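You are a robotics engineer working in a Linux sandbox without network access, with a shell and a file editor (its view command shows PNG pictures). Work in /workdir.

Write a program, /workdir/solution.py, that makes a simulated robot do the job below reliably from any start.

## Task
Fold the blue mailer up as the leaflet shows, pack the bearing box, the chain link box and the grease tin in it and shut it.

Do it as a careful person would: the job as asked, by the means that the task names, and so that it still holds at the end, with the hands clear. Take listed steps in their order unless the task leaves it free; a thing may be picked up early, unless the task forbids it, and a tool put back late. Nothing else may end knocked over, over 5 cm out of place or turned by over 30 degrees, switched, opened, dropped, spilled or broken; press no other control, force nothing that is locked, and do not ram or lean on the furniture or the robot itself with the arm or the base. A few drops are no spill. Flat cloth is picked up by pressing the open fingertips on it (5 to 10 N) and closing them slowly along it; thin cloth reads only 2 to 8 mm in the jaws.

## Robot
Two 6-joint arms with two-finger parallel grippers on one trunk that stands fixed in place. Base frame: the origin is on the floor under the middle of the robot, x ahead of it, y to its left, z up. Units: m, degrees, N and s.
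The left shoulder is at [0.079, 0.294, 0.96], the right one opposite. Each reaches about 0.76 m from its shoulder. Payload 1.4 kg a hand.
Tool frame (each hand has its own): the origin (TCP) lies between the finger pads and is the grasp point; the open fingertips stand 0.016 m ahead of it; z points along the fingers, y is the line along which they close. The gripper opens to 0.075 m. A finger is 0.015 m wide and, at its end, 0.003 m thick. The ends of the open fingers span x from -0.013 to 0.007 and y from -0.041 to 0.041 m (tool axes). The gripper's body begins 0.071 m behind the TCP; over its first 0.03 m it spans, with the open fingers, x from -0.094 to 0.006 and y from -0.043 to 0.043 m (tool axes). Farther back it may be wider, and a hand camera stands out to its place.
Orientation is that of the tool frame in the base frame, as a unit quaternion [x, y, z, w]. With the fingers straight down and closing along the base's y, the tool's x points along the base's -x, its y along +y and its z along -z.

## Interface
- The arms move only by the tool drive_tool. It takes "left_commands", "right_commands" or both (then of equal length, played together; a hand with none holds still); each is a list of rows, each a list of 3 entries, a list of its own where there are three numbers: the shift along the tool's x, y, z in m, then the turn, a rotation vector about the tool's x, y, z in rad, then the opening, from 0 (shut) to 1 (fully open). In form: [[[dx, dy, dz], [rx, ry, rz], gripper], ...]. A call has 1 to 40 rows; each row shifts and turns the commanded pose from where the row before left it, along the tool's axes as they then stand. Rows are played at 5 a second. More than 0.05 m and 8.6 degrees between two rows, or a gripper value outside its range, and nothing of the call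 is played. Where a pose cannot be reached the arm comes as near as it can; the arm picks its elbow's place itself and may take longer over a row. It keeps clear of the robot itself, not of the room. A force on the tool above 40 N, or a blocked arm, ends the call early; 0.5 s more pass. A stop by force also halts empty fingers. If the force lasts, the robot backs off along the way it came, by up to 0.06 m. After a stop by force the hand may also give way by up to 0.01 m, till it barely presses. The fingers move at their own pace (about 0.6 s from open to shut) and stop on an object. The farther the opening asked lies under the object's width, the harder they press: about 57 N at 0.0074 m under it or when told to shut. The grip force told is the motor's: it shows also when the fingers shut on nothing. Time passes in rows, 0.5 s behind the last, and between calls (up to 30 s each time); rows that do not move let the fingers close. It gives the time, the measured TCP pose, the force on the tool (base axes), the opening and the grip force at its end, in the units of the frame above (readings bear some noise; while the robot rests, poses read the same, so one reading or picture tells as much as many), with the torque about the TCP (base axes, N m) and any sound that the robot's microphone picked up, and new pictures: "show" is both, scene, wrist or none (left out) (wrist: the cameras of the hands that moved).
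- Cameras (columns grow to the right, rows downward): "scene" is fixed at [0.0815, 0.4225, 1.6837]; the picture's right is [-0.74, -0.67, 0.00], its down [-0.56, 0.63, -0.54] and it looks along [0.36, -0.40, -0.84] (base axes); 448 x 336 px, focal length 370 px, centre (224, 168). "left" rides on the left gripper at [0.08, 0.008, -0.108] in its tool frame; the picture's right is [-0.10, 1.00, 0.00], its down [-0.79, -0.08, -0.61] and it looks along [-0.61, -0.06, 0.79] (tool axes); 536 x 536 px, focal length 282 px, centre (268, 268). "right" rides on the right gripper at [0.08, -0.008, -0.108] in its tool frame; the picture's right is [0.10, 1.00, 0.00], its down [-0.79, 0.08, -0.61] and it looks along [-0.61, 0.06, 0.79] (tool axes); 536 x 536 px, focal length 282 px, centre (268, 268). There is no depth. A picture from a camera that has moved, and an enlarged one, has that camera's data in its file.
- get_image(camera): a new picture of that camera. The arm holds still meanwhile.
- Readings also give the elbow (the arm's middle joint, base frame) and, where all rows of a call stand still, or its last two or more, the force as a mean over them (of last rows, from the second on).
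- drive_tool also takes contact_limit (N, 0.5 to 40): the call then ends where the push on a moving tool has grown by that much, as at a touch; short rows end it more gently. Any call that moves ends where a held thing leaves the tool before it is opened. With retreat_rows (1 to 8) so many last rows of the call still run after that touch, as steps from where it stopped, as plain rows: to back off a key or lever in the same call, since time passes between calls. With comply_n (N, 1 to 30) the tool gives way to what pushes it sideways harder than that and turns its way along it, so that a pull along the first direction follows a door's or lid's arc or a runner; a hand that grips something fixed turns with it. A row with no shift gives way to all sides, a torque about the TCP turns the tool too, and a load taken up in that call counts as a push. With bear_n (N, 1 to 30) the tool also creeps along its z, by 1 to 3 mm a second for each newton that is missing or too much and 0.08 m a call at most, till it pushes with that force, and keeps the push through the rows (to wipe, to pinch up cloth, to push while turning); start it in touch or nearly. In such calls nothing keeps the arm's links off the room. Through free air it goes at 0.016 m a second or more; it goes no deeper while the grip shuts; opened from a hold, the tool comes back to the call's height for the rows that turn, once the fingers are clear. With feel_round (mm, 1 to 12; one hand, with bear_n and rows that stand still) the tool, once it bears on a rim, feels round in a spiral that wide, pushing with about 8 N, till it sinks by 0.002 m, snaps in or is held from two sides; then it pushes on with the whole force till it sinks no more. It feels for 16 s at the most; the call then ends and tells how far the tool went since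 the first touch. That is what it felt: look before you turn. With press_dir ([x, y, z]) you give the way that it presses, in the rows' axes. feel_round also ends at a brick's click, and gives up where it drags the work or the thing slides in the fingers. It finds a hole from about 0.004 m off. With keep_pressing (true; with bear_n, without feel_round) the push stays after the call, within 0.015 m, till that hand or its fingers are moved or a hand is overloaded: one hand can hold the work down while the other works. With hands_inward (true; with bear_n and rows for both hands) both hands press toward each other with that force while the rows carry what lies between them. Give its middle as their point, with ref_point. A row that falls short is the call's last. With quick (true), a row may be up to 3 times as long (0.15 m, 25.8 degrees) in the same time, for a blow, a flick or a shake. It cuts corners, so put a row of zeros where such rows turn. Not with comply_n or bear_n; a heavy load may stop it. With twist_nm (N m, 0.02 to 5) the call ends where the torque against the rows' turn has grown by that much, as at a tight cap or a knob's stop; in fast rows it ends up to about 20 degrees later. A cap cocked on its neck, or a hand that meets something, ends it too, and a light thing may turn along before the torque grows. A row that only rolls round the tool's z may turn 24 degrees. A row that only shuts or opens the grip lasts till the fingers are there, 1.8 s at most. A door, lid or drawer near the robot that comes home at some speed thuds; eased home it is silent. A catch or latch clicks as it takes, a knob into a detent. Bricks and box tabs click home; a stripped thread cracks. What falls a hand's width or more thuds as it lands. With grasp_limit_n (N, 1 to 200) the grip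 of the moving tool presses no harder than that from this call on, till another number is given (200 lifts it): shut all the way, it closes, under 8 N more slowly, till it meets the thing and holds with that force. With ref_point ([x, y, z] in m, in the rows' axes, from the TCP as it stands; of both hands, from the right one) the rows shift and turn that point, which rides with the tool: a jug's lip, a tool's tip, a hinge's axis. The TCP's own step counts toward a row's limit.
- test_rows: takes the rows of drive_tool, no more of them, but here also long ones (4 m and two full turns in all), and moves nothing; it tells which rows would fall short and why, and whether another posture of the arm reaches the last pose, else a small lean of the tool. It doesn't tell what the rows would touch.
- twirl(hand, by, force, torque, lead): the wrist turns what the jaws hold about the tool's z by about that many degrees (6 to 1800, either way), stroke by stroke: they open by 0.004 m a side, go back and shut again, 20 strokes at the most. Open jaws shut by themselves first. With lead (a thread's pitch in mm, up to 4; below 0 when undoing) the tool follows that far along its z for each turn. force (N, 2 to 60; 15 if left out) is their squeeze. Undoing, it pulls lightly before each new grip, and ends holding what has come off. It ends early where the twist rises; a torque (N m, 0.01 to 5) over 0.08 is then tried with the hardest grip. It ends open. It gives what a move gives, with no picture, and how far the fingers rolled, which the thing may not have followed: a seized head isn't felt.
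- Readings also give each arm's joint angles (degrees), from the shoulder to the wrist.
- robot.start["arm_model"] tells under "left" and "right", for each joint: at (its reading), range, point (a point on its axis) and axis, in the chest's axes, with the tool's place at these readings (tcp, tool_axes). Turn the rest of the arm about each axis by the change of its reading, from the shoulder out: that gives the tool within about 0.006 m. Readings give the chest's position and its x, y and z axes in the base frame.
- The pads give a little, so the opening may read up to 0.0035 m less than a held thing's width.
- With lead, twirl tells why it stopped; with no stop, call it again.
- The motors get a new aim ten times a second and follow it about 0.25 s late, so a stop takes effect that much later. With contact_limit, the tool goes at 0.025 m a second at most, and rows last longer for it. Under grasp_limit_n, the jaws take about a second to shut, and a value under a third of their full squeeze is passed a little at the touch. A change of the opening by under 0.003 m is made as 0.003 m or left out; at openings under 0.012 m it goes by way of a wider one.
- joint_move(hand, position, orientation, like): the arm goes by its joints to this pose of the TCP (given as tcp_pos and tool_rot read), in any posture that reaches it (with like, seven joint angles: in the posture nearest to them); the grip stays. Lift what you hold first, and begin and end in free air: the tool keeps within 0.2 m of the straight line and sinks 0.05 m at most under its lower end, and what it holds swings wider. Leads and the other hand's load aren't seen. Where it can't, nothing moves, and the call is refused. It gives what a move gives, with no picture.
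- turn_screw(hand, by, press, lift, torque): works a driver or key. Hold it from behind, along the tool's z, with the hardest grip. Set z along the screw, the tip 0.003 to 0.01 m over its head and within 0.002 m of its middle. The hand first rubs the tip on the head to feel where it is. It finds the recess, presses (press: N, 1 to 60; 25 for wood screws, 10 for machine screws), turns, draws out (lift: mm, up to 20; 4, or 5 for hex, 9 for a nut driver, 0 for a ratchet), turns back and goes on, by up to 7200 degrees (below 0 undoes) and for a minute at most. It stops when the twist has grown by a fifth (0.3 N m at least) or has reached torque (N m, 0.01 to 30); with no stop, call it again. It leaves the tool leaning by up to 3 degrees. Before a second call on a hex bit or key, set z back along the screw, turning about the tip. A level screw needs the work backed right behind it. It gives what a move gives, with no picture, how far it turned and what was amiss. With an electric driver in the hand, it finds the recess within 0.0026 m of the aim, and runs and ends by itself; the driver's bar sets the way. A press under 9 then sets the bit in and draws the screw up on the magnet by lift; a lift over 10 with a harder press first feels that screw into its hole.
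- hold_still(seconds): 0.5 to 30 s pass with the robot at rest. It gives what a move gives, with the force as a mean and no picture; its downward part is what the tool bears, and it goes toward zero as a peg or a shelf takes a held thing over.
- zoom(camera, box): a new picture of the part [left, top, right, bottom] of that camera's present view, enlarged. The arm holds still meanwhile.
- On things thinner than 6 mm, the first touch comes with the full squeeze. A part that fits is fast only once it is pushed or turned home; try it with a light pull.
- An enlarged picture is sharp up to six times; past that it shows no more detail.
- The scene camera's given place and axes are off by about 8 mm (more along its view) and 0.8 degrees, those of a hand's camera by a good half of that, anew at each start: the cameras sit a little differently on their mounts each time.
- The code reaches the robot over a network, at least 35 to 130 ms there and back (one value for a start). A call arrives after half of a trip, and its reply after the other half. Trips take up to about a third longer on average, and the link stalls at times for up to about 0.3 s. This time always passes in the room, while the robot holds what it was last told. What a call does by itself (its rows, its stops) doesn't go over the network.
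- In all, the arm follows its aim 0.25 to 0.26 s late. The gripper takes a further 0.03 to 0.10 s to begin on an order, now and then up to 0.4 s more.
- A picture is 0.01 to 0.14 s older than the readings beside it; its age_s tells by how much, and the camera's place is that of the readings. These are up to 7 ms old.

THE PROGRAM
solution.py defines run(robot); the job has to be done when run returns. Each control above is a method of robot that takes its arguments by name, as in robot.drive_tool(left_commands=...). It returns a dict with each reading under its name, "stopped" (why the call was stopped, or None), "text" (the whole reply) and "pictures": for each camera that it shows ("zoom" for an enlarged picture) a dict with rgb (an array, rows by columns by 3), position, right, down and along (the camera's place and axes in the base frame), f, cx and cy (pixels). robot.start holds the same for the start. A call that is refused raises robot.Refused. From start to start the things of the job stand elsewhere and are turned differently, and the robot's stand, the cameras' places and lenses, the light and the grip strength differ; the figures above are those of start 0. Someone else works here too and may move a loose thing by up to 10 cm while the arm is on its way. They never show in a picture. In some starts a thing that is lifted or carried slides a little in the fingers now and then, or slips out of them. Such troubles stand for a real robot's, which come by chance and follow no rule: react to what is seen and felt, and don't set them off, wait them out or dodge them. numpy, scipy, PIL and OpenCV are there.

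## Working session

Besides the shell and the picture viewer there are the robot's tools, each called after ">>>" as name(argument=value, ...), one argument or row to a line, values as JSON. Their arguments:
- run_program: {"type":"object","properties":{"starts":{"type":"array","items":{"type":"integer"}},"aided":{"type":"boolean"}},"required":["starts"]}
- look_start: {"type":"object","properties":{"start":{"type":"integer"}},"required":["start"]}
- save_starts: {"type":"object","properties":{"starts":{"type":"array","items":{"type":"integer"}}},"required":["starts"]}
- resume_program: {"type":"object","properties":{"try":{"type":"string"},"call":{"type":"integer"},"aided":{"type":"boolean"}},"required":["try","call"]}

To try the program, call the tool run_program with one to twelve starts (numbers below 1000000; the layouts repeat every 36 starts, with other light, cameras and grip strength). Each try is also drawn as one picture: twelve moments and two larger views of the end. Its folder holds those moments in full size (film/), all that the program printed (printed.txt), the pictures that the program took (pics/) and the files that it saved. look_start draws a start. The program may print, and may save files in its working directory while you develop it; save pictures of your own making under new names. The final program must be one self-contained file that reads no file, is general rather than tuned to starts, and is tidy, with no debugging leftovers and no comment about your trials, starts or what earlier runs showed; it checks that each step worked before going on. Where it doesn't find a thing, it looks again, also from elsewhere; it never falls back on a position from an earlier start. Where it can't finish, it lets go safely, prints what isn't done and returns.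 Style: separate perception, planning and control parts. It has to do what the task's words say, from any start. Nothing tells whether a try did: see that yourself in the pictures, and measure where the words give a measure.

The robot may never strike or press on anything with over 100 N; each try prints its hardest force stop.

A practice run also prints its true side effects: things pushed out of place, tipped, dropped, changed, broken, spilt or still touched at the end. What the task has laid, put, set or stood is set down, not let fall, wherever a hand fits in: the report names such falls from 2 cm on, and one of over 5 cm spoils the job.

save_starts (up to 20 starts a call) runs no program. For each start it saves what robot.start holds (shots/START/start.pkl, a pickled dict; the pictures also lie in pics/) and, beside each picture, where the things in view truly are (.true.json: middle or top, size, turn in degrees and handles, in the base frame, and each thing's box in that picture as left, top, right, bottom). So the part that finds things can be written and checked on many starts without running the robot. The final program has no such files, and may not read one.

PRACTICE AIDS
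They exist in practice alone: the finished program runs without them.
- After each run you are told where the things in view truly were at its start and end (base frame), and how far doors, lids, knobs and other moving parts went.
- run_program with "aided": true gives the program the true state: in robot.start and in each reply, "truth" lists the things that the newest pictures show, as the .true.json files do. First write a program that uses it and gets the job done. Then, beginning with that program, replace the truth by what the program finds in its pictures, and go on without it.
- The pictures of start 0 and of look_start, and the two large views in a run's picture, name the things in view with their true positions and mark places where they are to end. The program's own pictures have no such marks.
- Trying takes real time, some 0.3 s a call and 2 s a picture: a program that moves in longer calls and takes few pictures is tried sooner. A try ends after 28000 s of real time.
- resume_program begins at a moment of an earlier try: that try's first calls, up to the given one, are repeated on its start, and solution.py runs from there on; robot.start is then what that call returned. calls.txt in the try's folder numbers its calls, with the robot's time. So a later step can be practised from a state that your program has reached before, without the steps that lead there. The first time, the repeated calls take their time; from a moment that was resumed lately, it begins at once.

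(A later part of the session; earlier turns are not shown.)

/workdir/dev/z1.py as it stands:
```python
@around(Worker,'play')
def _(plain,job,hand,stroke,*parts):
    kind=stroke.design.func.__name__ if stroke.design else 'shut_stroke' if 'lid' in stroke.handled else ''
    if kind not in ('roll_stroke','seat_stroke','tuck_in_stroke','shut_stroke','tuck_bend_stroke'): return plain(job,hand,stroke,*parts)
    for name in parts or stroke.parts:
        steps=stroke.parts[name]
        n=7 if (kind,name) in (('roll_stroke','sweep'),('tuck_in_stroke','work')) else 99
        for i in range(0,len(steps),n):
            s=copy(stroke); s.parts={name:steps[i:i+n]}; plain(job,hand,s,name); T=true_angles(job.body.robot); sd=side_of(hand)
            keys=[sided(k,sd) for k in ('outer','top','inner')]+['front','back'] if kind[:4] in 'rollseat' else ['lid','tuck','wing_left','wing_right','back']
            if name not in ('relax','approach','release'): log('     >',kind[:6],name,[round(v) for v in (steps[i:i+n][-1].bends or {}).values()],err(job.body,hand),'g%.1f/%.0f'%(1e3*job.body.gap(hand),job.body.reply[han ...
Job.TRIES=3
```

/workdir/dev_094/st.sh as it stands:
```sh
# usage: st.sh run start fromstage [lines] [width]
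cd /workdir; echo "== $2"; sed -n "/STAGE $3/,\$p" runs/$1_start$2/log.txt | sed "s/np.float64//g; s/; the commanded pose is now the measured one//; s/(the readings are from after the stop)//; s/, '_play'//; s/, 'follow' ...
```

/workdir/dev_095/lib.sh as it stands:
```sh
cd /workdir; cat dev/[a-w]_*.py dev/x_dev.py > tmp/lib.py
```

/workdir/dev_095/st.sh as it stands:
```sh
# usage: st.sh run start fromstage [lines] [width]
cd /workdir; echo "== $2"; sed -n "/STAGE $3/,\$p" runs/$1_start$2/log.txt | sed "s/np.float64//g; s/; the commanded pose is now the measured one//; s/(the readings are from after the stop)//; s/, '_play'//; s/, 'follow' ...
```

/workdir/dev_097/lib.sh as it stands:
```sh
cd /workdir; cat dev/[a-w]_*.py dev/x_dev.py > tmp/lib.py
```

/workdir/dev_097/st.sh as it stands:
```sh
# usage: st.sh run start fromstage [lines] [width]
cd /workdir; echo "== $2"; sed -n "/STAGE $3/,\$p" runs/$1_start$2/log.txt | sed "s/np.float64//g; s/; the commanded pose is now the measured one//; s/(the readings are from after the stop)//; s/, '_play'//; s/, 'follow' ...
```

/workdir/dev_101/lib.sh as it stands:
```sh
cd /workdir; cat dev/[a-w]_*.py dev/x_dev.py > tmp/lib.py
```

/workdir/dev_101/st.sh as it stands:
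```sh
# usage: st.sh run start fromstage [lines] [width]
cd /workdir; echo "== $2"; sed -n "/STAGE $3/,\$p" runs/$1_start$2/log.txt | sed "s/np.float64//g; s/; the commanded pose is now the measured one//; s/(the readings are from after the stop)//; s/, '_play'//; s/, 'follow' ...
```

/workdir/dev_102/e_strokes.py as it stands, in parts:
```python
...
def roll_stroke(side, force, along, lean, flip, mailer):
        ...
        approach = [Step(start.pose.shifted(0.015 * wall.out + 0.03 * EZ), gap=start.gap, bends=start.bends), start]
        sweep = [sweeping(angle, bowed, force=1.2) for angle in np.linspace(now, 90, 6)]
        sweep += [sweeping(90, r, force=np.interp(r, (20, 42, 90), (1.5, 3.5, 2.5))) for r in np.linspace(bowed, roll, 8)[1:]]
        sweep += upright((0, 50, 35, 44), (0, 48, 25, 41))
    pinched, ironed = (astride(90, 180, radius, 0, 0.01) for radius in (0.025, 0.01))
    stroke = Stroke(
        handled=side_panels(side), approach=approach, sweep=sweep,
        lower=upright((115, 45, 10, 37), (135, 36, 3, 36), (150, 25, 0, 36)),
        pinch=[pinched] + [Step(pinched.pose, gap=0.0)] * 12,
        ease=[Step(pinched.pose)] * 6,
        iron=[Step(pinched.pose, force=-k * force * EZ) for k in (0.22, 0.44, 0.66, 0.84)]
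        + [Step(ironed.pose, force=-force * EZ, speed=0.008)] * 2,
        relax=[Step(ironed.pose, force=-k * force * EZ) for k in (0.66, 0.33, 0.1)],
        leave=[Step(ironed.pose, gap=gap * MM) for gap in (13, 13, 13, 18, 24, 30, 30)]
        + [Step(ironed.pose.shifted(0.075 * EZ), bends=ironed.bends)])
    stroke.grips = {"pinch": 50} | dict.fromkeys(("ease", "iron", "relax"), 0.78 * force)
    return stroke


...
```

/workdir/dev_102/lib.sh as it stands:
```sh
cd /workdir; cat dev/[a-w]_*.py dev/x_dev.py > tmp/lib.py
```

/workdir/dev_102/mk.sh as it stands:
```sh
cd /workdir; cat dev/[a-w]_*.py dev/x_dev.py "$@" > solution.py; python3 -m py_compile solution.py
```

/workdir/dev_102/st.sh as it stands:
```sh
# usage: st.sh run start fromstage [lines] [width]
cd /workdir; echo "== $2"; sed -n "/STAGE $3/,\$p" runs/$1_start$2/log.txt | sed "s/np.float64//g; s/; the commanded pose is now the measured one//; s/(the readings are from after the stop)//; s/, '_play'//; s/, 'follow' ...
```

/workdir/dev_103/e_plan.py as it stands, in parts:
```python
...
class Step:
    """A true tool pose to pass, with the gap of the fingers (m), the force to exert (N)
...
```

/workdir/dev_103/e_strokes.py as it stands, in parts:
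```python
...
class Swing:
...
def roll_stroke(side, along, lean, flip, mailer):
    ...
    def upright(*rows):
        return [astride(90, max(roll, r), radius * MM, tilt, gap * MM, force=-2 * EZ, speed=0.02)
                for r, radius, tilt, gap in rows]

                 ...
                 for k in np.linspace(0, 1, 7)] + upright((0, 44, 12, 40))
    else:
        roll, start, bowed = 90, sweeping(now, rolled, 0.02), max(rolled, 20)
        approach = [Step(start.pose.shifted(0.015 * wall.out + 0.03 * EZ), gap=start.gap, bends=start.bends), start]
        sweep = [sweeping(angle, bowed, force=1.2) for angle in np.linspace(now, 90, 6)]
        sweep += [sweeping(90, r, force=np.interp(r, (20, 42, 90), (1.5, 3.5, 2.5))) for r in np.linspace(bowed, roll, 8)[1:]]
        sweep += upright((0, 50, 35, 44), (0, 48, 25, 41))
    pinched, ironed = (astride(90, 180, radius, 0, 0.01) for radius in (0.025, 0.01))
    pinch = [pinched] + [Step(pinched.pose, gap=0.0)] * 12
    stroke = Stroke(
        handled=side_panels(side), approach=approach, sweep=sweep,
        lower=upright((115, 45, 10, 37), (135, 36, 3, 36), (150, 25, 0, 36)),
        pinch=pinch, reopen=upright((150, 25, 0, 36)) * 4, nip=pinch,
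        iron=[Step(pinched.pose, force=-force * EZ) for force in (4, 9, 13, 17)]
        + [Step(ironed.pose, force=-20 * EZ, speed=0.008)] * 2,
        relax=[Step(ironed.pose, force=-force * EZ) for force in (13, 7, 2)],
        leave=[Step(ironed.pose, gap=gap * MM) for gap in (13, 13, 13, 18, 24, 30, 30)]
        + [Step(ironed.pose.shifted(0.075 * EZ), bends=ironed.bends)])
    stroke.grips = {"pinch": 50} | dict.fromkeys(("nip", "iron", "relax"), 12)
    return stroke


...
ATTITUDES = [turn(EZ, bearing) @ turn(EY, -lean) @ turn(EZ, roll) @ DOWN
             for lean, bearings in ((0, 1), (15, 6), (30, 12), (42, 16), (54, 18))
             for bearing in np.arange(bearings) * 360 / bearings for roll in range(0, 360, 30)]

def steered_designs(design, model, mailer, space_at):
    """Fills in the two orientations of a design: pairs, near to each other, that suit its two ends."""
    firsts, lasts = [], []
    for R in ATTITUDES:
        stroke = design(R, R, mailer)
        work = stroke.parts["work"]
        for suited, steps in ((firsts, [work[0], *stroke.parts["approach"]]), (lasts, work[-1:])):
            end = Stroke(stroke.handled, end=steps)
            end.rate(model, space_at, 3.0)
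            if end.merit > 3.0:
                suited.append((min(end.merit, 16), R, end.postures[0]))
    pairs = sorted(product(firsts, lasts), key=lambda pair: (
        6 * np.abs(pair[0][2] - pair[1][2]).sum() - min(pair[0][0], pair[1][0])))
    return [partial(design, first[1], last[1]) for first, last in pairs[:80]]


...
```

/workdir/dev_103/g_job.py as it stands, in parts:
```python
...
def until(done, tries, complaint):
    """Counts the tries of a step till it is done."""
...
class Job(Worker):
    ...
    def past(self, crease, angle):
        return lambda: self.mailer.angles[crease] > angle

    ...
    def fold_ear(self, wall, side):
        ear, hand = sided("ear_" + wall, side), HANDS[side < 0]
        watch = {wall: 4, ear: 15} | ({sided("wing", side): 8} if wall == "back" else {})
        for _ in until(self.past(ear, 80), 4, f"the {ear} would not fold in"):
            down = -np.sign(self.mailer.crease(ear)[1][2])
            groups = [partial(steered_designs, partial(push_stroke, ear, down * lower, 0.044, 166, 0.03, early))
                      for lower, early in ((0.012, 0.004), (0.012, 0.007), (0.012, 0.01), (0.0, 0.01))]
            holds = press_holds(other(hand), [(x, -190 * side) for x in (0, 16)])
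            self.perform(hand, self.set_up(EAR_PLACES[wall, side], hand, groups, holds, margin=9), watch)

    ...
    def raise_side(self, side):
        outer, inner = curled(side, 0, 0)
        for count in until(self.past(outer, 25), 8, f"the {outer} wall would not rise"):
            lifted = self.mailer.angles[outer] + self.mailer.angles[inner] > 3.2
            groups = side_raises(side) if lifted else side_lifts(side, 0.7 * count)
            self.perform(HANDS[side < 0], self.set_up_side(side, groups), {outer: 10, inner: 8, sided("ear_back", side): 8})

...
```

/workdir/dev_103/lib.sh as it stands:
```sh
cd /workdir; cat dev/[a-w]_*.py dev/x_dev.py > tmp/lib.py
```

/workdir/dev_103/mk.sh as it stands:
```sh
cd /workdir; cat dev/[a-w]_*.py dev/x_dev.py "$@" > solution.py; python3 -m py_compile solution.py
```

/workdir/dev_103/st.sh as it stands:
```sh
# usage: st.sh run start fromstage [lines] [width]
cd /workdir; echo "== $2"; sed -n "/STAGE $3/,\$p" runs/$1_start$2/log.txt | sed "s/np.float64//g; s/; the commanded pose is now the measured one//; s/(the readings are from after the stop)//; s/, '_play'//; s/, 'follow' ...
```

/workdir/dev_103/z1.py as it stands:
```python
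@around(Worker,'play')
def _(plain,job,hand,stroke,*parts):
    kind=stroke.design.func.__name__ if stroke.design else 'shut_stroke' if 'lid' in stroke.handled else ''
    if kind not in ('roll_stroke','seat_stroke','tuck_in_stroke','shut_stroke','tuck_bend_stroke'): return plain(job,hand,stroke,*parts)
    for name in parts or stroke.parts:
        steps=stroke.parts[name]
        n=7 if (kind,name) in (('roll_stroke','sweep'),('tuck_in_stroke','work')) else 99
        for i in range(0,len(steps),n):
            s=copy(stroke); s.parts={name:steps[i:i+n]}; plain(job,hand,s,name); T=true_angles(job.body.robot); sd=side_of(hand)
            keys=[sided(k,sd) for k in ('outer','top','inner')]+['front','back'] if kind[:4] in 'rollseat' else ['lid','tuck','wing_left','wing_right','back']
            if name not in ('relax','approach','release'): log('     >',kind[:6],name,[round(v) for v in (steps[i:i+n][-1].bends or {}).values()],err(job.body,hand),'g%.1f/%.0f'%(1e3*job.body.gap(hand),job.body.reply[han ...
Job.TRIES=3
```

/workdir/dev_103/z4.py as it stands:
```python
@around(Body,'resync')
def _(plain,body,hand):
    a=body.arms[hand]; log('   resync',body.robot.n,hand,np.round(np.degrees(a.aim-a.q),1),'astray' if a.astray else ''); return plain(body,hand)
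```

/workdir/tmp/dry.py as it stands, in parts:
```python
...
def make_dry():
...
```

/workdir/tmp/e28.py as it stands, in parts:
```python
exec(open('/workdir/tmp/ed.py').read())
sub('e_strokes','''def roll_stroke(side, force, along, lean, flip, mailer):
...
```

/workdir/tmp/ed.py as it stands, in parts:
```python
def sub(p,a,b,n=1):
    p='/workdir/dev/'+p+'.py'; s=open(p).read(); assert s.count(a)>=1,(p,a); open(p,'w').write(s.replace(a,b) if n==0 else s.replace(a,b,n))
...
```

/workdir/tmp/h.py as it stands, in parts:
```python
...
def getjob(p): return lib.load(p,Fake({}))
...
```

```bash
cd /workdir; cat dev/f_ctl.py; sed -n 296,312p dev/e_strokes.py
```

```text
# =============================================================================
# Control
# =============================================================================

ROW_TIME = 0.2


class Arm:
    """One arm's state, and the rows that make its soft joints follow a path.

    hold: the stroke by which it holds the mailer; astray: the robot's command may differ from the one kept here."""

    def __init__(self, start, hand):
        self.hand, self.model = hand, ArmModel(start, hand)
        self.chain = self.model.chain
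        self.q = joint_reading(start, hand)
        self.aim, self.command = self.q.copy(), self.q.copy()
        self.way, self.force = np.zeros(6), np.zeros(3)
        self.gap = min(FULL_GAP, start[hand + "_finger_gap"])
        self.trim = np.zeros((2, 6))
        self.hold, self.astray = None, False

    def pose(self):
        return self.model.tool(self.q, self.way)

    def goal(self):
        return self.model.tool(self.aim, self.way)

    def sunk(self):
        """How far the hand is below its goal."""
        return self.goal().p[2] - self.pose().p[2]

    def camera(self):
        return self.model.camera(self.q + self.model.give(self.q, self.force), self.way)

    def spheres(self):
        """The room that the arm takes, both where it is and where it is told to be."""
        return np.vstack([arm_spheres(self.model, q, self.gap) for q in (self.aim, self.command)])

    def lag(self):
        """How far each joint trails its command, for the way it last went."""
        load = np.abs(self.chain.weight_torque(self.aim))
        friction = np.radians([0.33, 0.4, 0.7, 0.5, 0.6, 0.6] + load * [0, 0.09, 0.02, 0.7, 0.7, 0])
        forward = (1 + self.way) / 2
        return self.way * friction + forward * self.trim[1] + (1 - forward) * self.trim[0]

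    def learn_lag(self):
        """Takes most of what the resting arm is short of its aim into the lag."""
        self.trim += (0.5 + 0.25 * np.array([-self.way, self.way])) * np.clip(self.aim - self.q, -0.012, 0.012)

    def row_counts(self, steps, speed):
        counts, pose = [], self.goal()
        for step in steps:
            distance, angle = pose.gap(step.pose)
            pace, pose = (step.speed or speed) * ROW_TIME, step.pose
            counts.append(int(max(1, np.ceil(max(distance / pace, angle / min(7.0, pace * 400)) - 0.02))))
        return counts

    def track(self, steps, speed, counts=None):
        """Joint aims, gaps and forces, one for each row, along straight lines through the steps."""
        out, q, pose, gap, force = [], self.aim, self.goal(), self.gap, self.force
        for step, count in zip(steps, self.row_counts(steps, speed) if counts is None else counts):
            new_gap = gap if step.gap is None else step.gap
            for k in np.arange(1, count + 1) / count:
                q, miss = self.model.solve(pose.toward(step.pose, k), q, self.way, margin=np.radians(1.5))
                if miss > 0.002:
                    raise JobFailed(f"the {self.hand} arm cannot reach {np.round(step.pose.p, 3)}")
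                out.append((q, gap + k * (new_gap - gap), force + k * (step.force - force)))
            pose, gap, force = step.pose, new_gap, step.force
        return out

    def joint_track(self, postures, gap=None):
        out, q = [], self.aim
        for posture in postures:
            travel = self.chain.forward(q)[0].gap(self.chain.forward(posture)[0])[0]
            count = int(max(1, np.ceil(max(np.degrees(np.abs(posture - q)).max() / 7, travel / 0.035))))
            out += [(q + (posture - q) * k / count, self.gap if gap is None else gap, np.zeros(3))
                    for k in range(1, count + 1)]
            q = posture
        return out

    def advance(self, aim, gap, force):
        """The command that brings the joints to this aim against their friction."""
        change = aim - self.aim
        self.way = np.where(np.abs(change) > np.radians(0.04), np.sign(change),
                            np.clip(self.way + change / np.radians(0.04), -1, 1))
        self.aim, self.gap, self.force = aim, gap, force
        self.trim *= np.exp(-np.abs(change).max())
        return self.clamp(aim + self.lag() + self.chain.lead(aim, force))

    def clamp(self, q):
        return np.clip(q, self.chain.limits[:, 0] + 0.004, self.chain.limits[:, 1] - 0.004)

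    def rows_needed(self, start, command):
        distance, angle = self.chain.forward(start)[0].gap(self.chain.forward(command)[0])
        return int(max(1, np.ceil(max(distance / 0.046, angle / 8.2))))

    def rows(self, start, command, gap, count):
        first, last = self.chain.forward(start)[0], self.chain.forward(command)[0]
        poses = [first.toward(last, k / count) for k in range(count + 1)]
        changes = [before.inverse() @ pose for before, pose in zip(poses, poses[1:])]
        return [[change.p.tolist(), log_rot(change.R).tolist(), float(np.clip(gap / FULL_GAP, 0, 1))]
                for change in changes]

    def start_afresh(self, command):
        self.aim, self.command = self.q.copy(), command.copy()
        self.way, self.force, self.trim, self.hold = np.zeros(6), np.zeros(3), np.zeros((2, 6)), None


class Body:
    """Both arms and the cameras, behind the robot's calls."""

    def __init__(self, robot):
        self.robot, self.reply = robot, robot.start
        self.arms = {hand: Arm(robot.start, hand) for hand in HANDS}
        self.clicks = 0
        self.gains = dict.fromkeys(("scene", *HANDS), 1.0)

    def _call(self, control, **arguments):
        try:
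            self.reply = getattr(self.robot, control)(**arguments)
        except self.robot.Refused as refusal:
            raise JobFailed(str(refusal)) from refusal
        self.clicks += str(self.reply.get("heard")).count("click")
        for hand, arm in self.arms.items():
            if hand + "_joint angles" in self.reply:
                arm.q = joint_reading(self.reply, hand)
        return self.reply

    def _play(self, frames, **options):
        """Plays frames, each a joint command and a gap for every moving hand, in as few calls as may be."""
        stops = 0
        while frames:
            rows, ends = {hand: [] for hand in frames[0]}, []
            for frame in frames:
                count = max(self.arms[hand].rows_needed(self.arms[hand].command, frame[hand][0]) for hand in frame)
                if ends and ends[-1] + count > 40:
                    break
                for hand, (command, gap) in frame.items():
                    rows[hand] += self.arms[hand].rows(self.arms[hand].command, command, gap, count)
                    self.arms[hand].command = command
                ends.append(len(rows[hand]))
            reply = self._call("drive_tool", **{hand + "_commands": r for hand, r in rows.items()}, **options)
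            if reply["stopped"]:
                stops += 1
                row, holds = self._after_stop(reply["stopped"], stops)
                frames = [holds | frame for frame in frames[min(len(frames) - 1, np.searchsorted(ends, row)):]]
            elif "out of reach" in reply["text"]:
                raise JobFailed(re.search(r".*out of reach.*", reply["text"])[0])
            else:
                frames = frames[len(ends):]

    def _after_stop(self, reason, count):
        """A stop leaves both arms slack. Work goes on if card has only left the fingers, or if the hand that holds
        the mailer was jolted, once and not by the other arm; this gives the row, and the holding hand's command."""
        holds = {hand: (arm.command, arm.gap) for hand, arm in self.arms.items() if arm.hold}
        for arm in self.arms.values():
            arm.command, arm.astray = arm.q.copy(), True
        where = re.search(r"row (\d+) \((\w+) hand", reason)
        apart = sphere_distances(*(arm_spheres(arm.model, arm.q, arm.gap) for arm in self.arms.values())).min() > 0.015
        if where and (count < 4 and "left the tool" in reason or count < 2 and "force" in reason and where[2] in holds and apart):
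            return int(where[1]), holds
        raise JobFailed(reason)

    def follow(self, tracks, rest=1, **options):
        """Plays the arms' tracks together; the shorter one holds still at its end."""
        count = max(len(track) for track in tracks.values()) + rest
        commands = {hand: [(self.arms[hand].advance(*point), point[1]) for point in track] for hand, track in tracks.items()}
        self._play([{hand: c[min(k, len(c) - 1)] for hand, c in commands.items()} for k in range(count)], **options)

    def move(self, hand, steps, speed=0.04, **options):
        """One hand goes through its steps; if the other holds the work down, it leans against the push."""
        tracks, holder = {hand: self.arms[hand].track(steps, speed)}, self.arms[other(hand)]
        if holder.hold and (any(force[:2].any() for _, _, force in tracks[hand]) or holder.force[:2].any()):
            tracks[holder.hand] = [(holder.aim, holder.gap, bracing(force, holder.force[2]))
                                   for _, _, force in tracks[hand]]
        self.follow(tracks, **options)

    def move_both(self, steps, speed=0.04, **options):
        """Both hands go through their steps, keeping pace with each other."""
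        counts = np.max([self.arms[hand].row_counts(steps[hand], speed) for hand in HANDS], 0)
        self.follow({hand: self.arms[hand].track(steps[hand], speed, counts) for hand in HANDS}, **options)

    def settle(self, hand, within=0.003):
        """Nudges the joints that have stuck well short of their aim or slid past it."""
        arm = self.arms[hand]
        for _ in range(2):
            arm.learn_lag()
            if arm.pose().gap(arm.goal())[0] < within:
                break
            error = arm.aim - arm.q
            arm.way = np.where(error * arm.way > 0, np.sign(error), 0.6 * np.sign(error) * (np.abs(error) > 0.003))
            self.follow({hand: [(arm.aim, arm.gap, arm.force)]}, rest=2)

    def resync(self, hand):
        """Gives a free arm an absolute command, so that later rows start from a known pose."""
        arm, pose = self.arms[hand], pose_reading(self.reply, hand).shifted(0.004 * EZ)
        self._call("joint_move", hand=hand, position=pose.p.tolist(), orientation=self.reply[hand + "_tool_rot"],
                   like=self.reply[hand + "_joint angles"])
        arm.start_afresh(arm.chain.inverse(pose, arm.q)[0])
        arm.astray = False

    def withdraw(self, hand, way, release=True):
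        """Shifts the fingers by this much from wherever they are told to be; first they release what they hold."""
        arm = self.arms[hand]
        if release:
            arm.gap = min(FULL_GAP, self.gap(hand) + 0.02 * (self.gap(hand) > 0.001))
        shift = pose_reading(self.reply, hand).R.T @ way / 12
        arm.hold, arm.astray = None, True
        self._call("drive_tool", **{hand + "_commands": [[(k * shift).tolist(), [0, 0, 0], arm.gap / FULL_GAP]
                                                         for k in [0] * 5 + [1] * 12 + [0] * 2]})

    def gap(self, hand):
        return self.reply[hand + "_finger_gap"]

    def look(self, camera):
        picture = self.robot.get_image(camera=camera)["pictures"][camera]
        blockers = np.vstack([arm_spheres(arm.model, arm.q, arm.gap) for arm in self.arms.values()])
        if camera not in HANDS:
            return View(picture, blockers=blockers, gains=self.gains[camera])
        arm = self.arms[camera]
        return View(picture, arm.camera(), blockers, 8 if arm.force.any() else 1, self.gains[camera])

    def look_at_blank(self, camera, blank):
        """A picture whose colour cast is measured on the flat blank; the camera's later pictures are balanced alike."""
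        view = self.look(camera)
        gains = view.card_gains(Mailer(blank).cloud()[::7])
        if gains is not None:
            view.balance(gains)
            self.gains[camera] = gains if np.isscalar(self.gains[camera]) else 0.7 * self.gains[camera] + 0.3 * gains
        return view


                            for values in ((30, 30, 36, 44), (20, 30, 46, 46), (38, 28, 28, 28)))
        R, corner = pusher(-wall.out, lean, tilt, flip)
        corner[1] = np.sign(corner[1]) * (gap / 2 + 2) * MM
        bends = curled(side, angle, roll) | drawn
        point = Swing(mailer.bent(bends), inner, side * along).point(roll / 2, reach * MM, -CARD / 2 - behind)
        return Step(at(R, point, corner), gap=gap * MM, force=force * wall.radial(angle + roll + 90), bends=bends)

    def upright(*rows):
        return [astride(90, max(roll, r), radius * MM, tilt, gap * MM, force=-2 * EZ, speed=0.02)
                for r, radius, tilt, gap in rows]

    now, rolled = mailer.angles[outer], 2 * mailer.angles[inner]
    if rolled > 72:
        roll, tilt = min(rolled + 10, 180), np.clip(90 - now, 20, 48)
        approach = [astride(now, rolled, radius, tilt, 0.04, 0.006) for radius in (0.09, 0.052)]
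        sweep = [astride(now + k * (90 - now), roll, 0.052, tilt + k * (20 - tilt), 0.04, force=-1.5 * wall.out)
                 for k in np.linspace(0, 1, 7)] + upright((0, 44, 12, 40))
```

```bash
cd /workdir; sh dev/st.sh 107 109 s10 400 170 | grep -v "^plan . NONE" | uniq | tail -32; sh dev/st.sh 107 118 s11 400 170 | grep -v "^plan . NONE" | uniq | head -60
```

```text
     > tuck_i work [29, 76] err [-1 -1  1] F [3 2 3] g42.8/0 | T 26 74 91 92 91
      #504 lid=49 tuck=90
     > tuck_i work [52, 95] err [0 2 2] F [0 3 3] g48.5/1 | T 49 90 91 92 91
      #505 lid=52 tuck=113
     > tuck_i work [54, 119] err [0 0 0] F [-5 -1  4] g34.2/2 | T 52 113 91 92 91
      #506 lid=69
     > tuck_i insert [74, 110] err [ 6 -3  3] F [-4  2  7] g38.4/4 | T 69 113 91 92 91
      #507 lid=91 tuck=88
     > shut_s work [91, 90] err [-6 -8 -8] F [-1 -1 12] g56.6/1 | T 91 88 91 92 91
     > shut_s leave [91, 90] err [-2 -3 -2] F [ 0 -1 -2] g56.4/0 | T 91 88 91 92 91
  see#510 [0.384 0.118] -21 s0.94/417 lid=89(91) tuck=90 [tuck]
  see#510 [0.383 0.117] -21 s0.70/365 back=89(91) lid=-16(91) tuck=52(88) [lid, tuck]
  see#510 [0.384 0.118] -21 s0.92/338 lid=86(91) tuck=90 
  see#510 [0.384 0.118] -21 s0.83/382 lid=94(91) tuck=98(88) wingL=-15(91) [lid, tuck]
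  see#510 [0.384 0.117] -21 s0.89/395 lid=93 tuck=98(88) wingR=-15(92) [lid, tuck]
  see#510 [0.384 0.118] -21 s0.94/419 lid=89(91) tuck=91 [tuck]
  see#512 [0.385 0.12 ] -21 s0.95/517 lid=90 tuck=88 [tuck]
  see#512 [0.385 0.119] -21 s0.65/552 lid=25(91) tuck=34(88) [lid, tuck]
  see#512 [0.385 0.119] -21 s0.62/583 lid=30(91) tuck=80(88) [lid, tuck]
  see#512 [0.385 0.12 ] -21 s0.86/539 lid=90 tuck=86 wingL=-15(91) 
  see#512 [0.385 0.119] -21 s0.89/543 lid=89 tuck=137(88) wingR=-12(92) [tuck]
  see#512 [0.385 0.12 ] -21 s0.95/539 lid=89 tuck=115(88) [tuck]
  see#512 [0.384 0.119] -21 s0.94/517 lid=91 tuck=178(88) [tuck]
  see#514 [0.385 0.12 ] -21 s0.96/772 lid=89 tuck=89 [tuck]
  see#514 [0.385 0.119] -21 s0.65/808 lid=24(91) tuck=41(88) [lid, tuck]
  see#514 [0.385 0.119] -21 s0.65/801 lid=30(91) tuck=38(88) [lid, tuck]
  see#514 [0.385 0.12 ] -21 s0.87/783 lid=89 tuck=91 wingL=-15(91) [tuck]
  see#514 [0.385 0.119] -21 s0.88/716 lid=93 tuck=100(88) wingR=-13(92) [tuck]
  see#514 [0.385 0.12 ] -21 s0.96/769 lid=89 tuck=102(88) [tuck]
  see#514 [0.385 0.12 ] -21 s0.96/768 lid=89 tuck=101(88) [tuck]
  see#514 [0.385 0.12 ] -21 s0.96/770 lid=89 tuck=113(88) [tuck]
END #517 t1555
== 118
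STAGE s11 pack the spares #424 t1203
slide [0.37 0.12] 0 clasp outer_right 0.01 34 -1 m16
      #426 back=89 M=[0.368, 0.126, 0.743] 1 t1
  see#428 [0.367 0.123] 0 s0.70/221 
  spare#431 ch [ 0.43  -0.153] d[-3. -1.] -1
  spare#431 be [ 0.399 -0.22 ] d[-4. -0.] -0
  spare#431 gr [ 0.46  -0.087] d[-2.  0.] 0
  spare#433 ch [ 0.43  -0.153] d[-3. -1.] -1
  spare#433 be [ 0.399 -0.22 ] d[-4. -0.] -0
  spare#433 gr [ 0.459 -0.088] d[-3. -1.] 0
plan R pack chain link box 180 31 0 0 m23 
  spare#436 ch [ 0.43  -0.153] d[-3. -1.] 0
      #438 chain link box=[0.433, -0.153, 0.851]
      #439 chain link box=[0.371, 0.122, 0.848]
  see#441 [0.366 0.124] 0 s0.88/331 
      #442 chain link box=[0.367, 0.126, 0.763]
      #443 chain link box=[0.367, 0.126, 0.752]
  spare#446 ch -
  spare#446 be [ 0.399 -0.22 ] d[-4.  0.] -1
  spare#446 gr [ 0.46  -0.086] d[-2.  1.] 0
plan R pack bearing box 180 22 6 83 m8 
      #447 bearing box=[0.411, -0.164, 0.752]
  spare#449 be [ 0.409 -0.165] d[-2. -1.] 0
  spare#452 ch -
  spare#452 be [ 0.409 -0.165] d[-2. -1.] 0
  spare#452 gr [ 0.461 -0.088] d[-1. -1.] 0
plan R pack bearing box 180 22 6 83 m8 
  spare#455 be [ 0.409 -0.165] d[-2. -1.] 0
      #457 bearing box=[0.41, -0.165, 0.848]
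      #458 bearing box=[0.37, 0.167, 0.843]
  see#460 [0.365 0.125] 0 s0.84/139 
      #461 bearing box=[0.369, 0.17, 0.763]
      #463 bearing box=[0.37, 0.17, 0.751]
FAIL stopped in row 24 (right hand): the arm was blocked (arm near the robots body) [search, <genexpr>, look_down, go, _after_stop]
free_hands #464
   resync 464 right [-35.2  75.6  -6.2  38.7  18.9   1.6] astray
   resync 465 left [ 0.1  0.9  0.2  0.   0.  -0.5] astray
  see#470 [0.366 0.124] 0 s0.96/162 
  spare#472 ch [0.366 0.127] d[-1.  1.] -2
  spare#472 be [0.37  0.187] d[ 0. 17.] -2
  spare#472 gr [ 0.461 -0.088] d[-1. -1.] 0
plan R pack grease tin 30 22 6 83 m5 
  spare#475 gr [ 0.461 -0.086] d[-1.  1.] 0
      #477 grease tin=[0.46, -0.087, 0.85]
      #478 grease tin=[0.369, 0.075, 0.848]
  see#480 [0.365 0.125] 0 s0.82/213 
      #481 grease tin=[0.37, 0.076, 0.762]
      #482 grease tin=[0.37, 0.075, 0.752]
  spare#486 ch [0.366 0.125] d[-1. -1.] -2
  spare#486 be [0.368 0.169] d[-1. -1.] 3
  spare#486 gr [0.371 0.075] d[ 2. -0.] -0
  see#487 [0.366 0.125] 0 s0.86/185 
STAGE s12 bend the lids right wing #487 t1368
plan R push wing_right 0.012 0.041 168 0.028 0.004 z[ 0.1 0.8 -0.6] z[ 0.5 0.5 -0.7] m14 
plan L clasp front 0.05 -35 1 m16 
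slide [0.398 0.11 ] 0 clasp outer_right 0.01 42 -1 m17
  see#490 [0.365 0.124] 0 s0.61/175 
      #493 M=[0.394, 0.116, 0.741] 2 t0 bearing box=[0.389, 0.161, 0.751] chain link box=[0.39, 0.117, 0.751] grease tin=[0.397, 0.066, 0.752]
  see#495 [0.393 0.115] 2 s0.82/171 
```

```bash
cd /workdir; awk '/STAGE s10/{f=1} /STAGE s11/{f=0} f' runs/107_start109/log.txt | grep -v "^plan . NONE" | uniq | cut -c1-200 | tail -24; grep -c "blocked" runs/10*_start*/log.txt runs/09[5-7]_start*/log.txt | grep -v ":0"; grep -h "blocked" runs/10*_start*/log.txt runs/09[5-7]_start*/log.txt | cut -c1-220; cat dev/g_kpack.py
```

```text
      #369 innerL=102 topL=77
     > roll_s reopen [90, 75, 88, 88] err [-2  1 -2] F [1 1 0] g36.0/0 | T 90 77 102 87 88
      #370 topL=80
   SOUND 370 click, click
     > roll_s nip [] err [3 2 1] F [-1  0  0] g8.8/31 | T 90 80 100 89 88
   STOP 371 stopped in row 16 (left hand): the force on the tool passed its limit at 41 N (the readings are from after the stop); the commanded pose is now the measured one
FAIL stopped in row 16 (left hand): the force on the tool passed its limit at 41 N (the readings are from after the stop); the commanded pose is now the measured one ['play', 'move', 'follow', '_play'
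free_hands #371
      #372 innerL=99
   resync 373 left [  0.2  12.7   7.2 -22.    0.4   0.2] astray
   resync 374 right [  0.1   0.9   9.5 -13.3  -0.1   0.1] astray
  see#379 [0.395 0.239] 3 s0.96/220 front=88 back=90 ebL=84(90) efL=84(90) outerL=91 innerL=70(99) ['ebL', 'innerL']
  see#379 [0.395 0.239] 3 s0.96/219 front=88 back=90 ebL=87 efL=84(90) outerL=91 innerL=92(99) ['ebL', 'innerL']
  see#379 [0.395 0.239] 3 s0.97/217 front=88 back=90 ebL=87 efL=85(90) outerL=90 innerL=63(99) ['ebL', 'innerL']
  see#381 [0.395 0.239] 3 s0.93/324 front=88 back=90 ebL=85(90) efL=84(90) outerL=91 innerL=70(99) ['innerL']
  see#381 [0.395 0.239] 3 s0.93/319 front=88 back=90 ebL=87 efL=84(90) outerL=91 innerL=90(99) ['ebL', 'innerL']
  see#381 [0.395 0.239] 3 s0.93/323 front=88 back=90 ebL=84(90) efL=84(90) outerL=91 innerL=70(99) ['innerL']
  see#381 [0.395 0.239] 3 s0.93/322 front=88 back=89 ebL=87 efL=84(90) outerL=90 innerL=65(99) ['ebL', 'innerL']
  see#383 [0.395 0.239] 3 s0.93/520 front=88 back=90 ebL=87 efL=84(90) outerL=90 innerL=54(99) ['ebL']
  see#383 [0.395 0.239] 3 s0.93/526 front=88 back=90 ebL=87 efL=84(90) outerL=90 innerL=92(99) ['ebL', 'innerL']
  see#383 [0.395 0.239] 3 s0.92/535 front=88 back=90 ebL=84(90) efL=84(90) outerL=90 innerL=74(99) 
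  see#383 [0.395 0.239] 3 s0.91/536 front=88 back=90 ebL=84(90) efL=84(90) outerL=90 innerL=73(99) 
  see#383 [0.395 0.239] 3 s0.93/522 front=88 back=90 ebL=87 efL=84(90) outerL=90 innerL=68(99) ['ebL']
  see#385 [0.39  0.237] 2 s0.92/199 
runs/107_start118/log.txt:2
   STOP 464 stopped in row 24 (right hand): the arm was blocked (arm near the robot's body); the commanded pose is now the measured one
FAIL stopped in row 24 (right hand): the arm was blocked (arm near the robot's body); the commanded pose is now the measured one ['search', '<genexpr>', 'look_down', 'go', 'follow', '_play', '_after_stop']

    # ---- packing ----

    def look_down(self, x, y):
        """Looks at a place on the bench from above, and notes the spares that show."""
        hand = "left" if y > 0.07 else "right"
        self.park(other(hand))
        posture = overhead_posture(self.arms[hand].model, hand, np.array([x, y, SPARE_LEVEL]), self.space(hand))
        if posture is None:
            return {}
        self.go(hand, posture, FULL_GAP)
        view = self.body.look(hand)
        seen = {spare: pose for spare in SPARES if (pose := find_spare(view, spare))}
        self.spares |= seen
        self.tray = {spare: pose.p for spare, pose in seen.items()} | self.tray
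        return seen

    def search(self, spare):
        """Whether the spare is found, where it last was or anywhere else."""
        last = [self.spares[spare].p[:2]] if spare in self.spares else []
        return any(spare in self.look_down(*place) for place in [*last, *LOOKOUTS, self.mailer.pose.p[:2]])

    def is_packed(self, spare):
        """Whether the spare lies in the mailer, clear of where the lid's flaps go."""
        corners = self.mailer.pose.inverse() @ self.spares[spare] @ spare.corners
        return bool(np.all(np.abs(corners[:, :2] - [0.003, 0]) < [0.054, 0.082]))

    def holds(self, stroke):
        return abs(self.body.gap("right") - stroke.width + 0.001) < 0.005

    def plan_packing(self, spare):
        """A stroke that packs the spare; if the mailer must stand elsewhere for it, that is done instead."""
        packed = {thing: self.mailer.pose.inverse() @ pose for thing, pose in self.spares.items() if self.is_packed(thing)}
        designs, room = pack_designs(spare, self.spares[spare]), self.room(without=[spare, *packed])
        for least, place in product((2.5, 0.0), [self.mailer.pose, *(on_bench(place, room, 0.04) for place in PACK_PLACES)]):
            mailer = self.mailer.placed(place)
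            space_at = spaces(mailer, room, self.arms["left"].spheres())
            stroke = choose_stroke(self.arms["right"].model, mailer, designs, space_at, 7)
            if stroke is not None and stroke.merit > least:
                if place is self.mailer.pose:
                    return stroke
                self.place(place)
                self.spares |= {thing: self.mailer.pose @ pose for thing, pose in packed.items()}
                self.let_go("right")
                return None
        raise JobFailed(f"there is no room to take the {spare.name}")

    def pick(self, spare, stroke):
        """Takes the spare up and returns the stroke as it was done; None if the spare has moved."""
        self.go("right", stroke.postures[0], stroke.steps()[0].gap, rest=3)
        self.body.move("right", stroke.parts["approach"], rest=4)
        self.arms["right"].learn_lag()
        pose = find_spare(self.body.look("right"), spare)
        if pose is None or np.linalg.norm(pose.p - self.spares[spare].p) > 0.012:
            self.body.move("right", stroke.parts["lift"][1:])
            return None
        self.spares[spare] = Pose(pose.p, self.spares[spare].R)
        stroke = drawn_up(partial(pack_stroke, spare, self.spares[spare], *stroke.design.args[2:]), self.mailer)
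        self.play("right", stroke, "grasp", "lift")
        return stroke

    def lay_in(self, stroke):
        """Carries what the right hand holds into the mailer; False if it is lost on the way."""
        arm = self.arms["right"]
        self.go("right", posture_for(arm.model, stroke.parts["carry"][0].pose), load=stroke.load)
        self.glance(HANDS, ("lid", "tuck"))
        if not self.holds(stroke):
            return False
        stroke = stroke.design(self.mailer)
        self.play("right", stroke, "lower")
        arm.learn_lag()
        self.play("right", stroke, "lay", "leave")
        return True

    def put_back(self, stroke):
        """Sets what the right hand holds down where it was taken from."""
        above, taken = stroke.parts["lift"][-1].pose, stroke.parts["grasp"][0].pose
        self.body.withdraw("right", max(0, above.p[2] - self.arms["right"].pose().p[2]) * EZ, release=False)
        self.go("right", posture_for(self.arms["right"].model, above), load=stroke.load)
        self.body.move("right", [Step(taken.shifted(0.01 * EZ)), Step(taken, speed=0.012)]
                       + [Step(taken, gap=stroke.width + 0.01)] * 6 + [Step(above)])

    def pack(self, spare):
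        for _ in range(7):
            if not self.search(spare):
                raise JobFailed(f"the {spare.name} is nowhere to be seen")
            if self.is_packed(spare):
                return
            self.park("left")
            stroke = self.plan_packing(spare)
            stroke = stroke and self.pick(spare, stroke)
            try:
                if stroke and self.holds(stroke) and self.lay_in(stroke):
                    self.spares[spare] = self.mailer.pose @ Pose(spare.slot)
                    return
            except JobFailed:
                if self.holds(stroke) and self.arms["right"].gap < stroke.width:
                    self.put_back(stroke)
                raise
        raise JobFailed(f"the {spare.name} could not be packed")

    def pack_all(self):
        self.busy, place = ("right", {}), on_bench(PACK_PLACES[0], self.bench, 0.04)
        if not self.spares and not is_near(self.mailer.pose, place, 0.01, 3):
            self.place(place)
        self.let_go("right")
        for spare in SPARES:
            if spare not in self.spares:
                self.search(spare)
        for _ in range(3):
            for spare in SPARES:
                if spare not in self.spares or not self.is_packed(spare):
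                    self.pack(spare)
            seen = self.look_down(*self.mailer.pose.p[:2])
            self.glance(["left"])
            for spare in set(SPARES) - set(seen):
                self.search(spare)
            if all(map(self.is_packed, SPARES)):
                self.spares = {}
                return
        raise JobFailed("the spares do not all lie in the mailer")
```

```bash
cd /workdir; cat > tmp/e1.py <<'E'
exec(open('/workdir/tmp/ed.py').read())
sub('e_strokes','''        pinch=pinch, reopen=upright((150, 25, 0, 36)) * 4, nip=pinch,
''','''        pinch=[pinched] + [Step(pinched.pose, gap=0.0)] * 12,
        reopen=upright((150, 25, 0, 36)) * 4,
        nip=[Step(pinched.pose, gap=0.0078)] * 12,
''')
sub('e_strokes','''    pinch = [pinched] + [Step(pinched.pose, gap=0.0)] * 12
''','')
sub('e_strokes','''def steered_designs(design, model, mailer, space_at):
    """Fills in the two orientations of a design: pairs, near to each other, that suit its two ends."""
    firsts, lasts = [], []
    for R in ATTITUDES:
''','''def steered_designs(design, model, mailer, space_at, lean=0):
    """Fills in the two orientations of a design: pairs, near to each other,
    that suit its two ends and lean at least this far from the vertical."""
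    firsts, lasts = [], []
    for R in [R for R in ATTITUDES if -R[2, 2] < np.cos(np.radians(lean)) + 0.01]:
''')
sub('g_job','''            groups = [partial(steered_designs, partial(push_stroke, ear, down * lower, 0.044, 166, 0.03, early))
''','''            groups = [partial(steered_designs, partial(push_stroke, ear, down * lower, 0.044, 166, 0.03, early), lean=lean)
''')
sub('g_job','''        for _ in until(self.past(ear, 80), 4, f"the {ear} would not fold in"):
''','''        lean = 42 if ear == "ear_back_right" else 0         # the far-stretched arm keeps well under the lid's wing
        for _ in until(self.past(ear, 80), 4, f"the {ear} would not fold in"):
''')
E
python3 tmp/e1.py; sh dev/lib.sh; cat tmp/dry.py | head -40; cat tmp/r4.py | head -40
```

```text
from h import *
def _call(body,control,**k):
    body.robot.n+=1
    if control=='drive_tool': body.robot.t+=.2*len(k.get('left_commands') or k['right_commands'])+.6
    for a in body.arms.values():
        a.q=a.aim.copy()
        c=lib.body_clearance(a.chain,a.command,a.gap)
        if c<-.002: lib.log('BODY',a.hand,round(c,3))
    return dict(stopped=None,text='')
def make_dry():
    Body._call=_call; Body.settle=lambda *a,**k:None; Arm.learn_lag=lambda *a:None; Arm.pose=Arm.goal
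    def observe(job,*a,**k):
        job.rivals=[]; A=job.mailer.angles; r=job.chance.uniform
        b={n:r(76,80) for n in ('front','back') if A['ear_'+n+'_left']>58 and 83<A[n]!=87 and not job.locked and A['outer_right']<20}
        b|={n:r(40,47) for n in ('outer_left','outer_right') if A[n]==44}|{n:r(4,7) for n in ('inner_left','inner_right') if 3.5<A[n]<3.9}
        job.mailer=job.mailer.bent(b)
    Worker.observe=observe; Worker.glance=lambda *a,**k:None; Body.look=lambda b,h:h; lib.save=lambda *a:None
    for n in ('drag','slide'):
        @around(Worker,n)
        def _(plain,job,strokes,goal): plain(job,strokes,goal); r=job.chance.uniform(-1,1,3); job.mailer=job.mailer.placed(Pose(job.mailer.pose.p+[.004*r[0],.004*r[1],0],turn(EZ,1.5*r[2])@job.mailer.pose.R))
    Job.holds=lambda job,s:True; Job.TRIES=1
    lib.find_spare=lambda v,s:lib.JOB[0].true[s]
    Body.gap=lambda *a:0.009
    @around(Job,'roll_side')
    def _(plain,job,side): plain(job,side); job.body.clicks=2
    @around(Job,'lay_in')
    def _(plain,job,stroke):
        r=plain(job,stroke); s=stroke.design.args[0]; job.true[s]=job.mailer.pose@Pose(s.slot,turn(EZ,stroke.design.args[-1])); return r
REAL=np.r_[np.radians([.15,.2,.4,2.2,1.4,1.8,.15,.15,.1]),.005,.003,.003,np.zeros(18)]
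def fresh(k,seed=0,jitter=0,scale=.8):
    st,T=start_of(k); job=Job(Fake(st)); rng=np.random.default_rng(1000*k+seed)
    for a in job.arms.values(): a.model.errors=ArmModel.PRIOR+REAL*np.clip(rng.normal(size=30),-2,2); a.aim=a.q=a.command=PARKED[a.hand].copy()
    m=T['blue mailer']; d=rng.uniform(-1,1,2)*jitter
    job.mailer=Mailer(bench_place(m['centre'][0]+d[0],m['centre'][1]+d[1],m['yaw']+90))
    job.true={s:Pose([*T[s.name]['centre'][:2],SPARE_LEVEL],turn(EZ,T[s.name]['yaw'])) for s in SPARES if s.name in T}
    from edges import EDGE; job.bench=Room(EDGE[k]); job.left_to_do.pop(0); return job
def why(job,hand,design,others=np.zeros((0,4)),thr=14,room=ROOM):
    model=job.arms[hand].model; s=design(job.mailer); q=None; gap=0; bends={}; out=[]
    for part,steps in s.parts.items():
      for k,st in enumerate(steps):
from dry import *
make_dry()
import io
for k in map(int,sys.argv[1:]):
    job=fresh(k); out=[]; lib.log=lambda *a:out.append(' '.join(map(str,a))); t=time.time()
    try: job.work(); [job.park(h) for h in HANDS]; res='ok'
    except (SystemExit,JobFailed) as e: res='FAIL '+str(e)
    open(f'dry{k}.txt','w').write('\n'.join(out))
    print(k,res,'%.0fs'%(time.time()-t),'calls',job.body.robot.n,'moves',sum(o.startswith(('drag','slide')) for o in out),'low',[o[5:22]+o[o.rfind(' m'):] for o in out if o.startswith('plan') and re.search(r' m[0-4] ',o+' ')][:6],flush=True)
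```

```bash
cd /workdir/tmp; grep -n "def getjob" -A8 dry.py h.py; cat > t6.py <<'E'
from dry import *
make_dry()
for name in sys.argv[1:]:
    job=getjob(name+'/s06'); out=[]; lib.log=lambda *a:out.append(' '.join(map(str,a))); t=time.time()
    try: job.fold_ear('back',-1); res='ok'
    except JobFailed as e: res=str(e)
    print(name,res,'%.0fs'%(time.time()-t),sum(o.startswith('drag') for o in out),[o[25:] for o in out if o.startswith('plan R push')][-2:],flush=True)
E
(python3 t6.py 107_start120 107_start131 107_start118 101_start89 097_start83 097_start80 > o1.txt 2>&1 &); python3 t6.py 101_start91 095_start42 097_start73 094_start35 095_start64 107_start88 2>&1 | cut -c1-250; sleep 20; cut -c1-250 o1.txt
```

```text
h.py:13:def getjob(p): return lib.load(p,Fake({}))
h.py-14-def start_of(k):
h.py-15-    st=pickle.load(open(f'/workdir/shots/{k}/start.pkl','rb'))
h.py-16-    T={}
h.py-17-    for f in glob.glob(f'/workdir/shots/{k}/pics/*.true.json'): T|={t['name']:t for t in json.load(open(f))['things']}
h.py-18-    return st,T
h.py-19-def loadsee(f):
h.py-20-    V,p,R,A,T,*more=pickle.load(open(f,'rb'))
h.py-21-    views=[View(v[0],Pose(v[1],v[2]),*v[3:]) for v in V]
101_start91 ok 16s 1 ['t 0.012 0.044 166 0.03 0.004 z[-0.3 0.6 -0.7] z[ 0.6 0.5 -0.6] m6 ', 't 0.012 0.044 166 0.03 0.007 z[ 0  0.7 -0.7] z[ 0.6 0.5 -0.6] m15 ']
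095_start42 ok 16s 1 ['t 0.012 0.044 166 0.03 0.004 z[-0.3 0.6 -0.7] z[ 0.6 0.5 -0.6] m8 ', 't 0.012 0.044 166 0.03 0.007 z[ 0  0.7 -0.7] z[ 0.6 0.5 -0.6] m12 ']
097_start73 ok 18s 1 ['t 0.012 0.044 166 0.03 0.004 z[-0.3 0.6 -0.7] z[ 0.6 0.5 -0.6] m7 ', 't 0.012 0.044 166 0.03 0.007 z[ 0  0.7 -0.7] z[ 0.6 0.5 -0.6] m12 ']
Traceback (most recent call last):
  File "/workdir/tmp/t6.py", line 5, in <module>
    try: job.fold_ear('back',-1); res='ok'
         ~~~~~~~~~~~~^^^^^^^^^^^
  File "/workdir/tmp/lib.py", line 2664, in fold_ear
    self.perform(hand, self.set_up(EAR_PLACES[wall, side], hand, groups, holds, margin=9), watch)
                       ~~~~~~~~~~~^^^^^^^^^^^^^^^^^^^^^^^^^^^^^^^^^^^^^^^^^^^^^^^^^^^^^^^
  File "/workdir/tmp/lib.py", line 2402, in set_up
    place = on_bench(place, self.bench)
                            ^^^^^^^^^^
AttributeError: 'Job' object has no attribute 'bench'
107_start120 ok 16s 1 ['t 0.012 0.044 166 0.03 0.004 z[-0.3 0.6 -0.7] z[ 0.6 0.5 -0.6] m5 ', 't 0.012 0.044 166 0.03 0.007 z[-0.1 0.8 -0.6] z[ 0.6 0.5 -0.6] m12 ']
```

```bash
cd /workdir; for f in runs/107_start*/log.txt; do echo -n "${f:14:3} "; for st in s07 s08; do awk -v s=$st '$0~"STAGE "s{f=1;next} /STAGE/{f=0} f' $f | grep -E "^plan . (lift|raise_side)|^ +#.*outer" | sed -E 's/^plan . lift.*\(9, ([0-9.]+)\).*\] ([0-9]+) (-?1) m([0-9]+).*/ L\1\/\2/; s/^plan . raise_side.*/ RS/; s/^ +#[0-9]+ .*(outer[LR]=-?[0-9]+).*/\1/' | sed -E 's/outer[LR]=/,/' | tr -d '\n'; echo -n ' || '; done; echo; done
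```

```text
101  L6.0/0 L6.0/0,33,79,37 ||  L6.0/10 L6.7/10 L7.4/10 L8.1/10 L8.8/10 L9.5/10,35,78 || 
109  L6.0/0 L6.0/0,31,81,38 ||  L6.0/10 L6.7/10,41,85 || 
111  L6.0/0 L6.0/0,28,84,40 ||  L6.0/10 L6.7/10 L7.4/10 L8.1/10 L8.8/10 L9.5/10,30,77 || 
112  L6.0/0 L6.0/0,34,83,39 ||  L6.0/10 L6.7/10,43,87 || 
115  L6.0/0 L6.0/0 L6.7/0,32,81,38 ||  L6.0/10 L6.7/10 L7.4/10 L8.1/10 L8.8/10,28,75,35 || 
118  L6.0/0 L6.0/0,26,83,39 ||  L6.0/10 L6.7/10 L7.4/10 L8.1/10 L8.8/10,34,77 || 
120  L6.0/0 L6.0/0,37,84,40 ||  L6.0/10 L6.7/10 L7.4/10,35,80 || 
124  L6.0/0 L6.0/0,33,80,38 ||  L6.0/0 L6.0/10 L6.7/10 L7.4/10 L8.1/10 L8.8/10 L9.5/10,35,76 || 
131  L6.0/0 L6.0/0,41,83,39 ||  L6.0/10 L6.7/10 L7.4/10 L8.1/10,36,79 || 
134  L6.0/0 L6.0/0,33,82,39 ||  L6.0/10 L6.7/10 L7.4/10 L8.1/10 L8.8/10,38,79 || 
88/  L6.0/0 L6.0/0,25,79,37 ||  L6.0/10 L6.7/10 L7.4/10 L8.1/10 L8.8/10 L9.5/10 L10.2/10,32,69 || 
89/  L6.0/0 L6.0/0,32,81,38 ||  L6.0/10 L6.7/10 L7.4/10,47,86 || 
```

```bash
cd /workdir; cat > tmp/e1.py <<'E'
exec(open('/workdir/tmp/ed.py').read())
sub('g_job','until(self.past(outer, 25), 8,','until(self.past(outer, 25), 12,')
E
python3 tmp/e1.py; sh dev/lib.sh; cd tmp; rm -rf st; timeout 400 python3 r4.py 13; cd ..; sh dev/mk.sh dev/z1.py dev/z4.py
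```

```text
13 ok 106s calls 258 moves 7 low []
```

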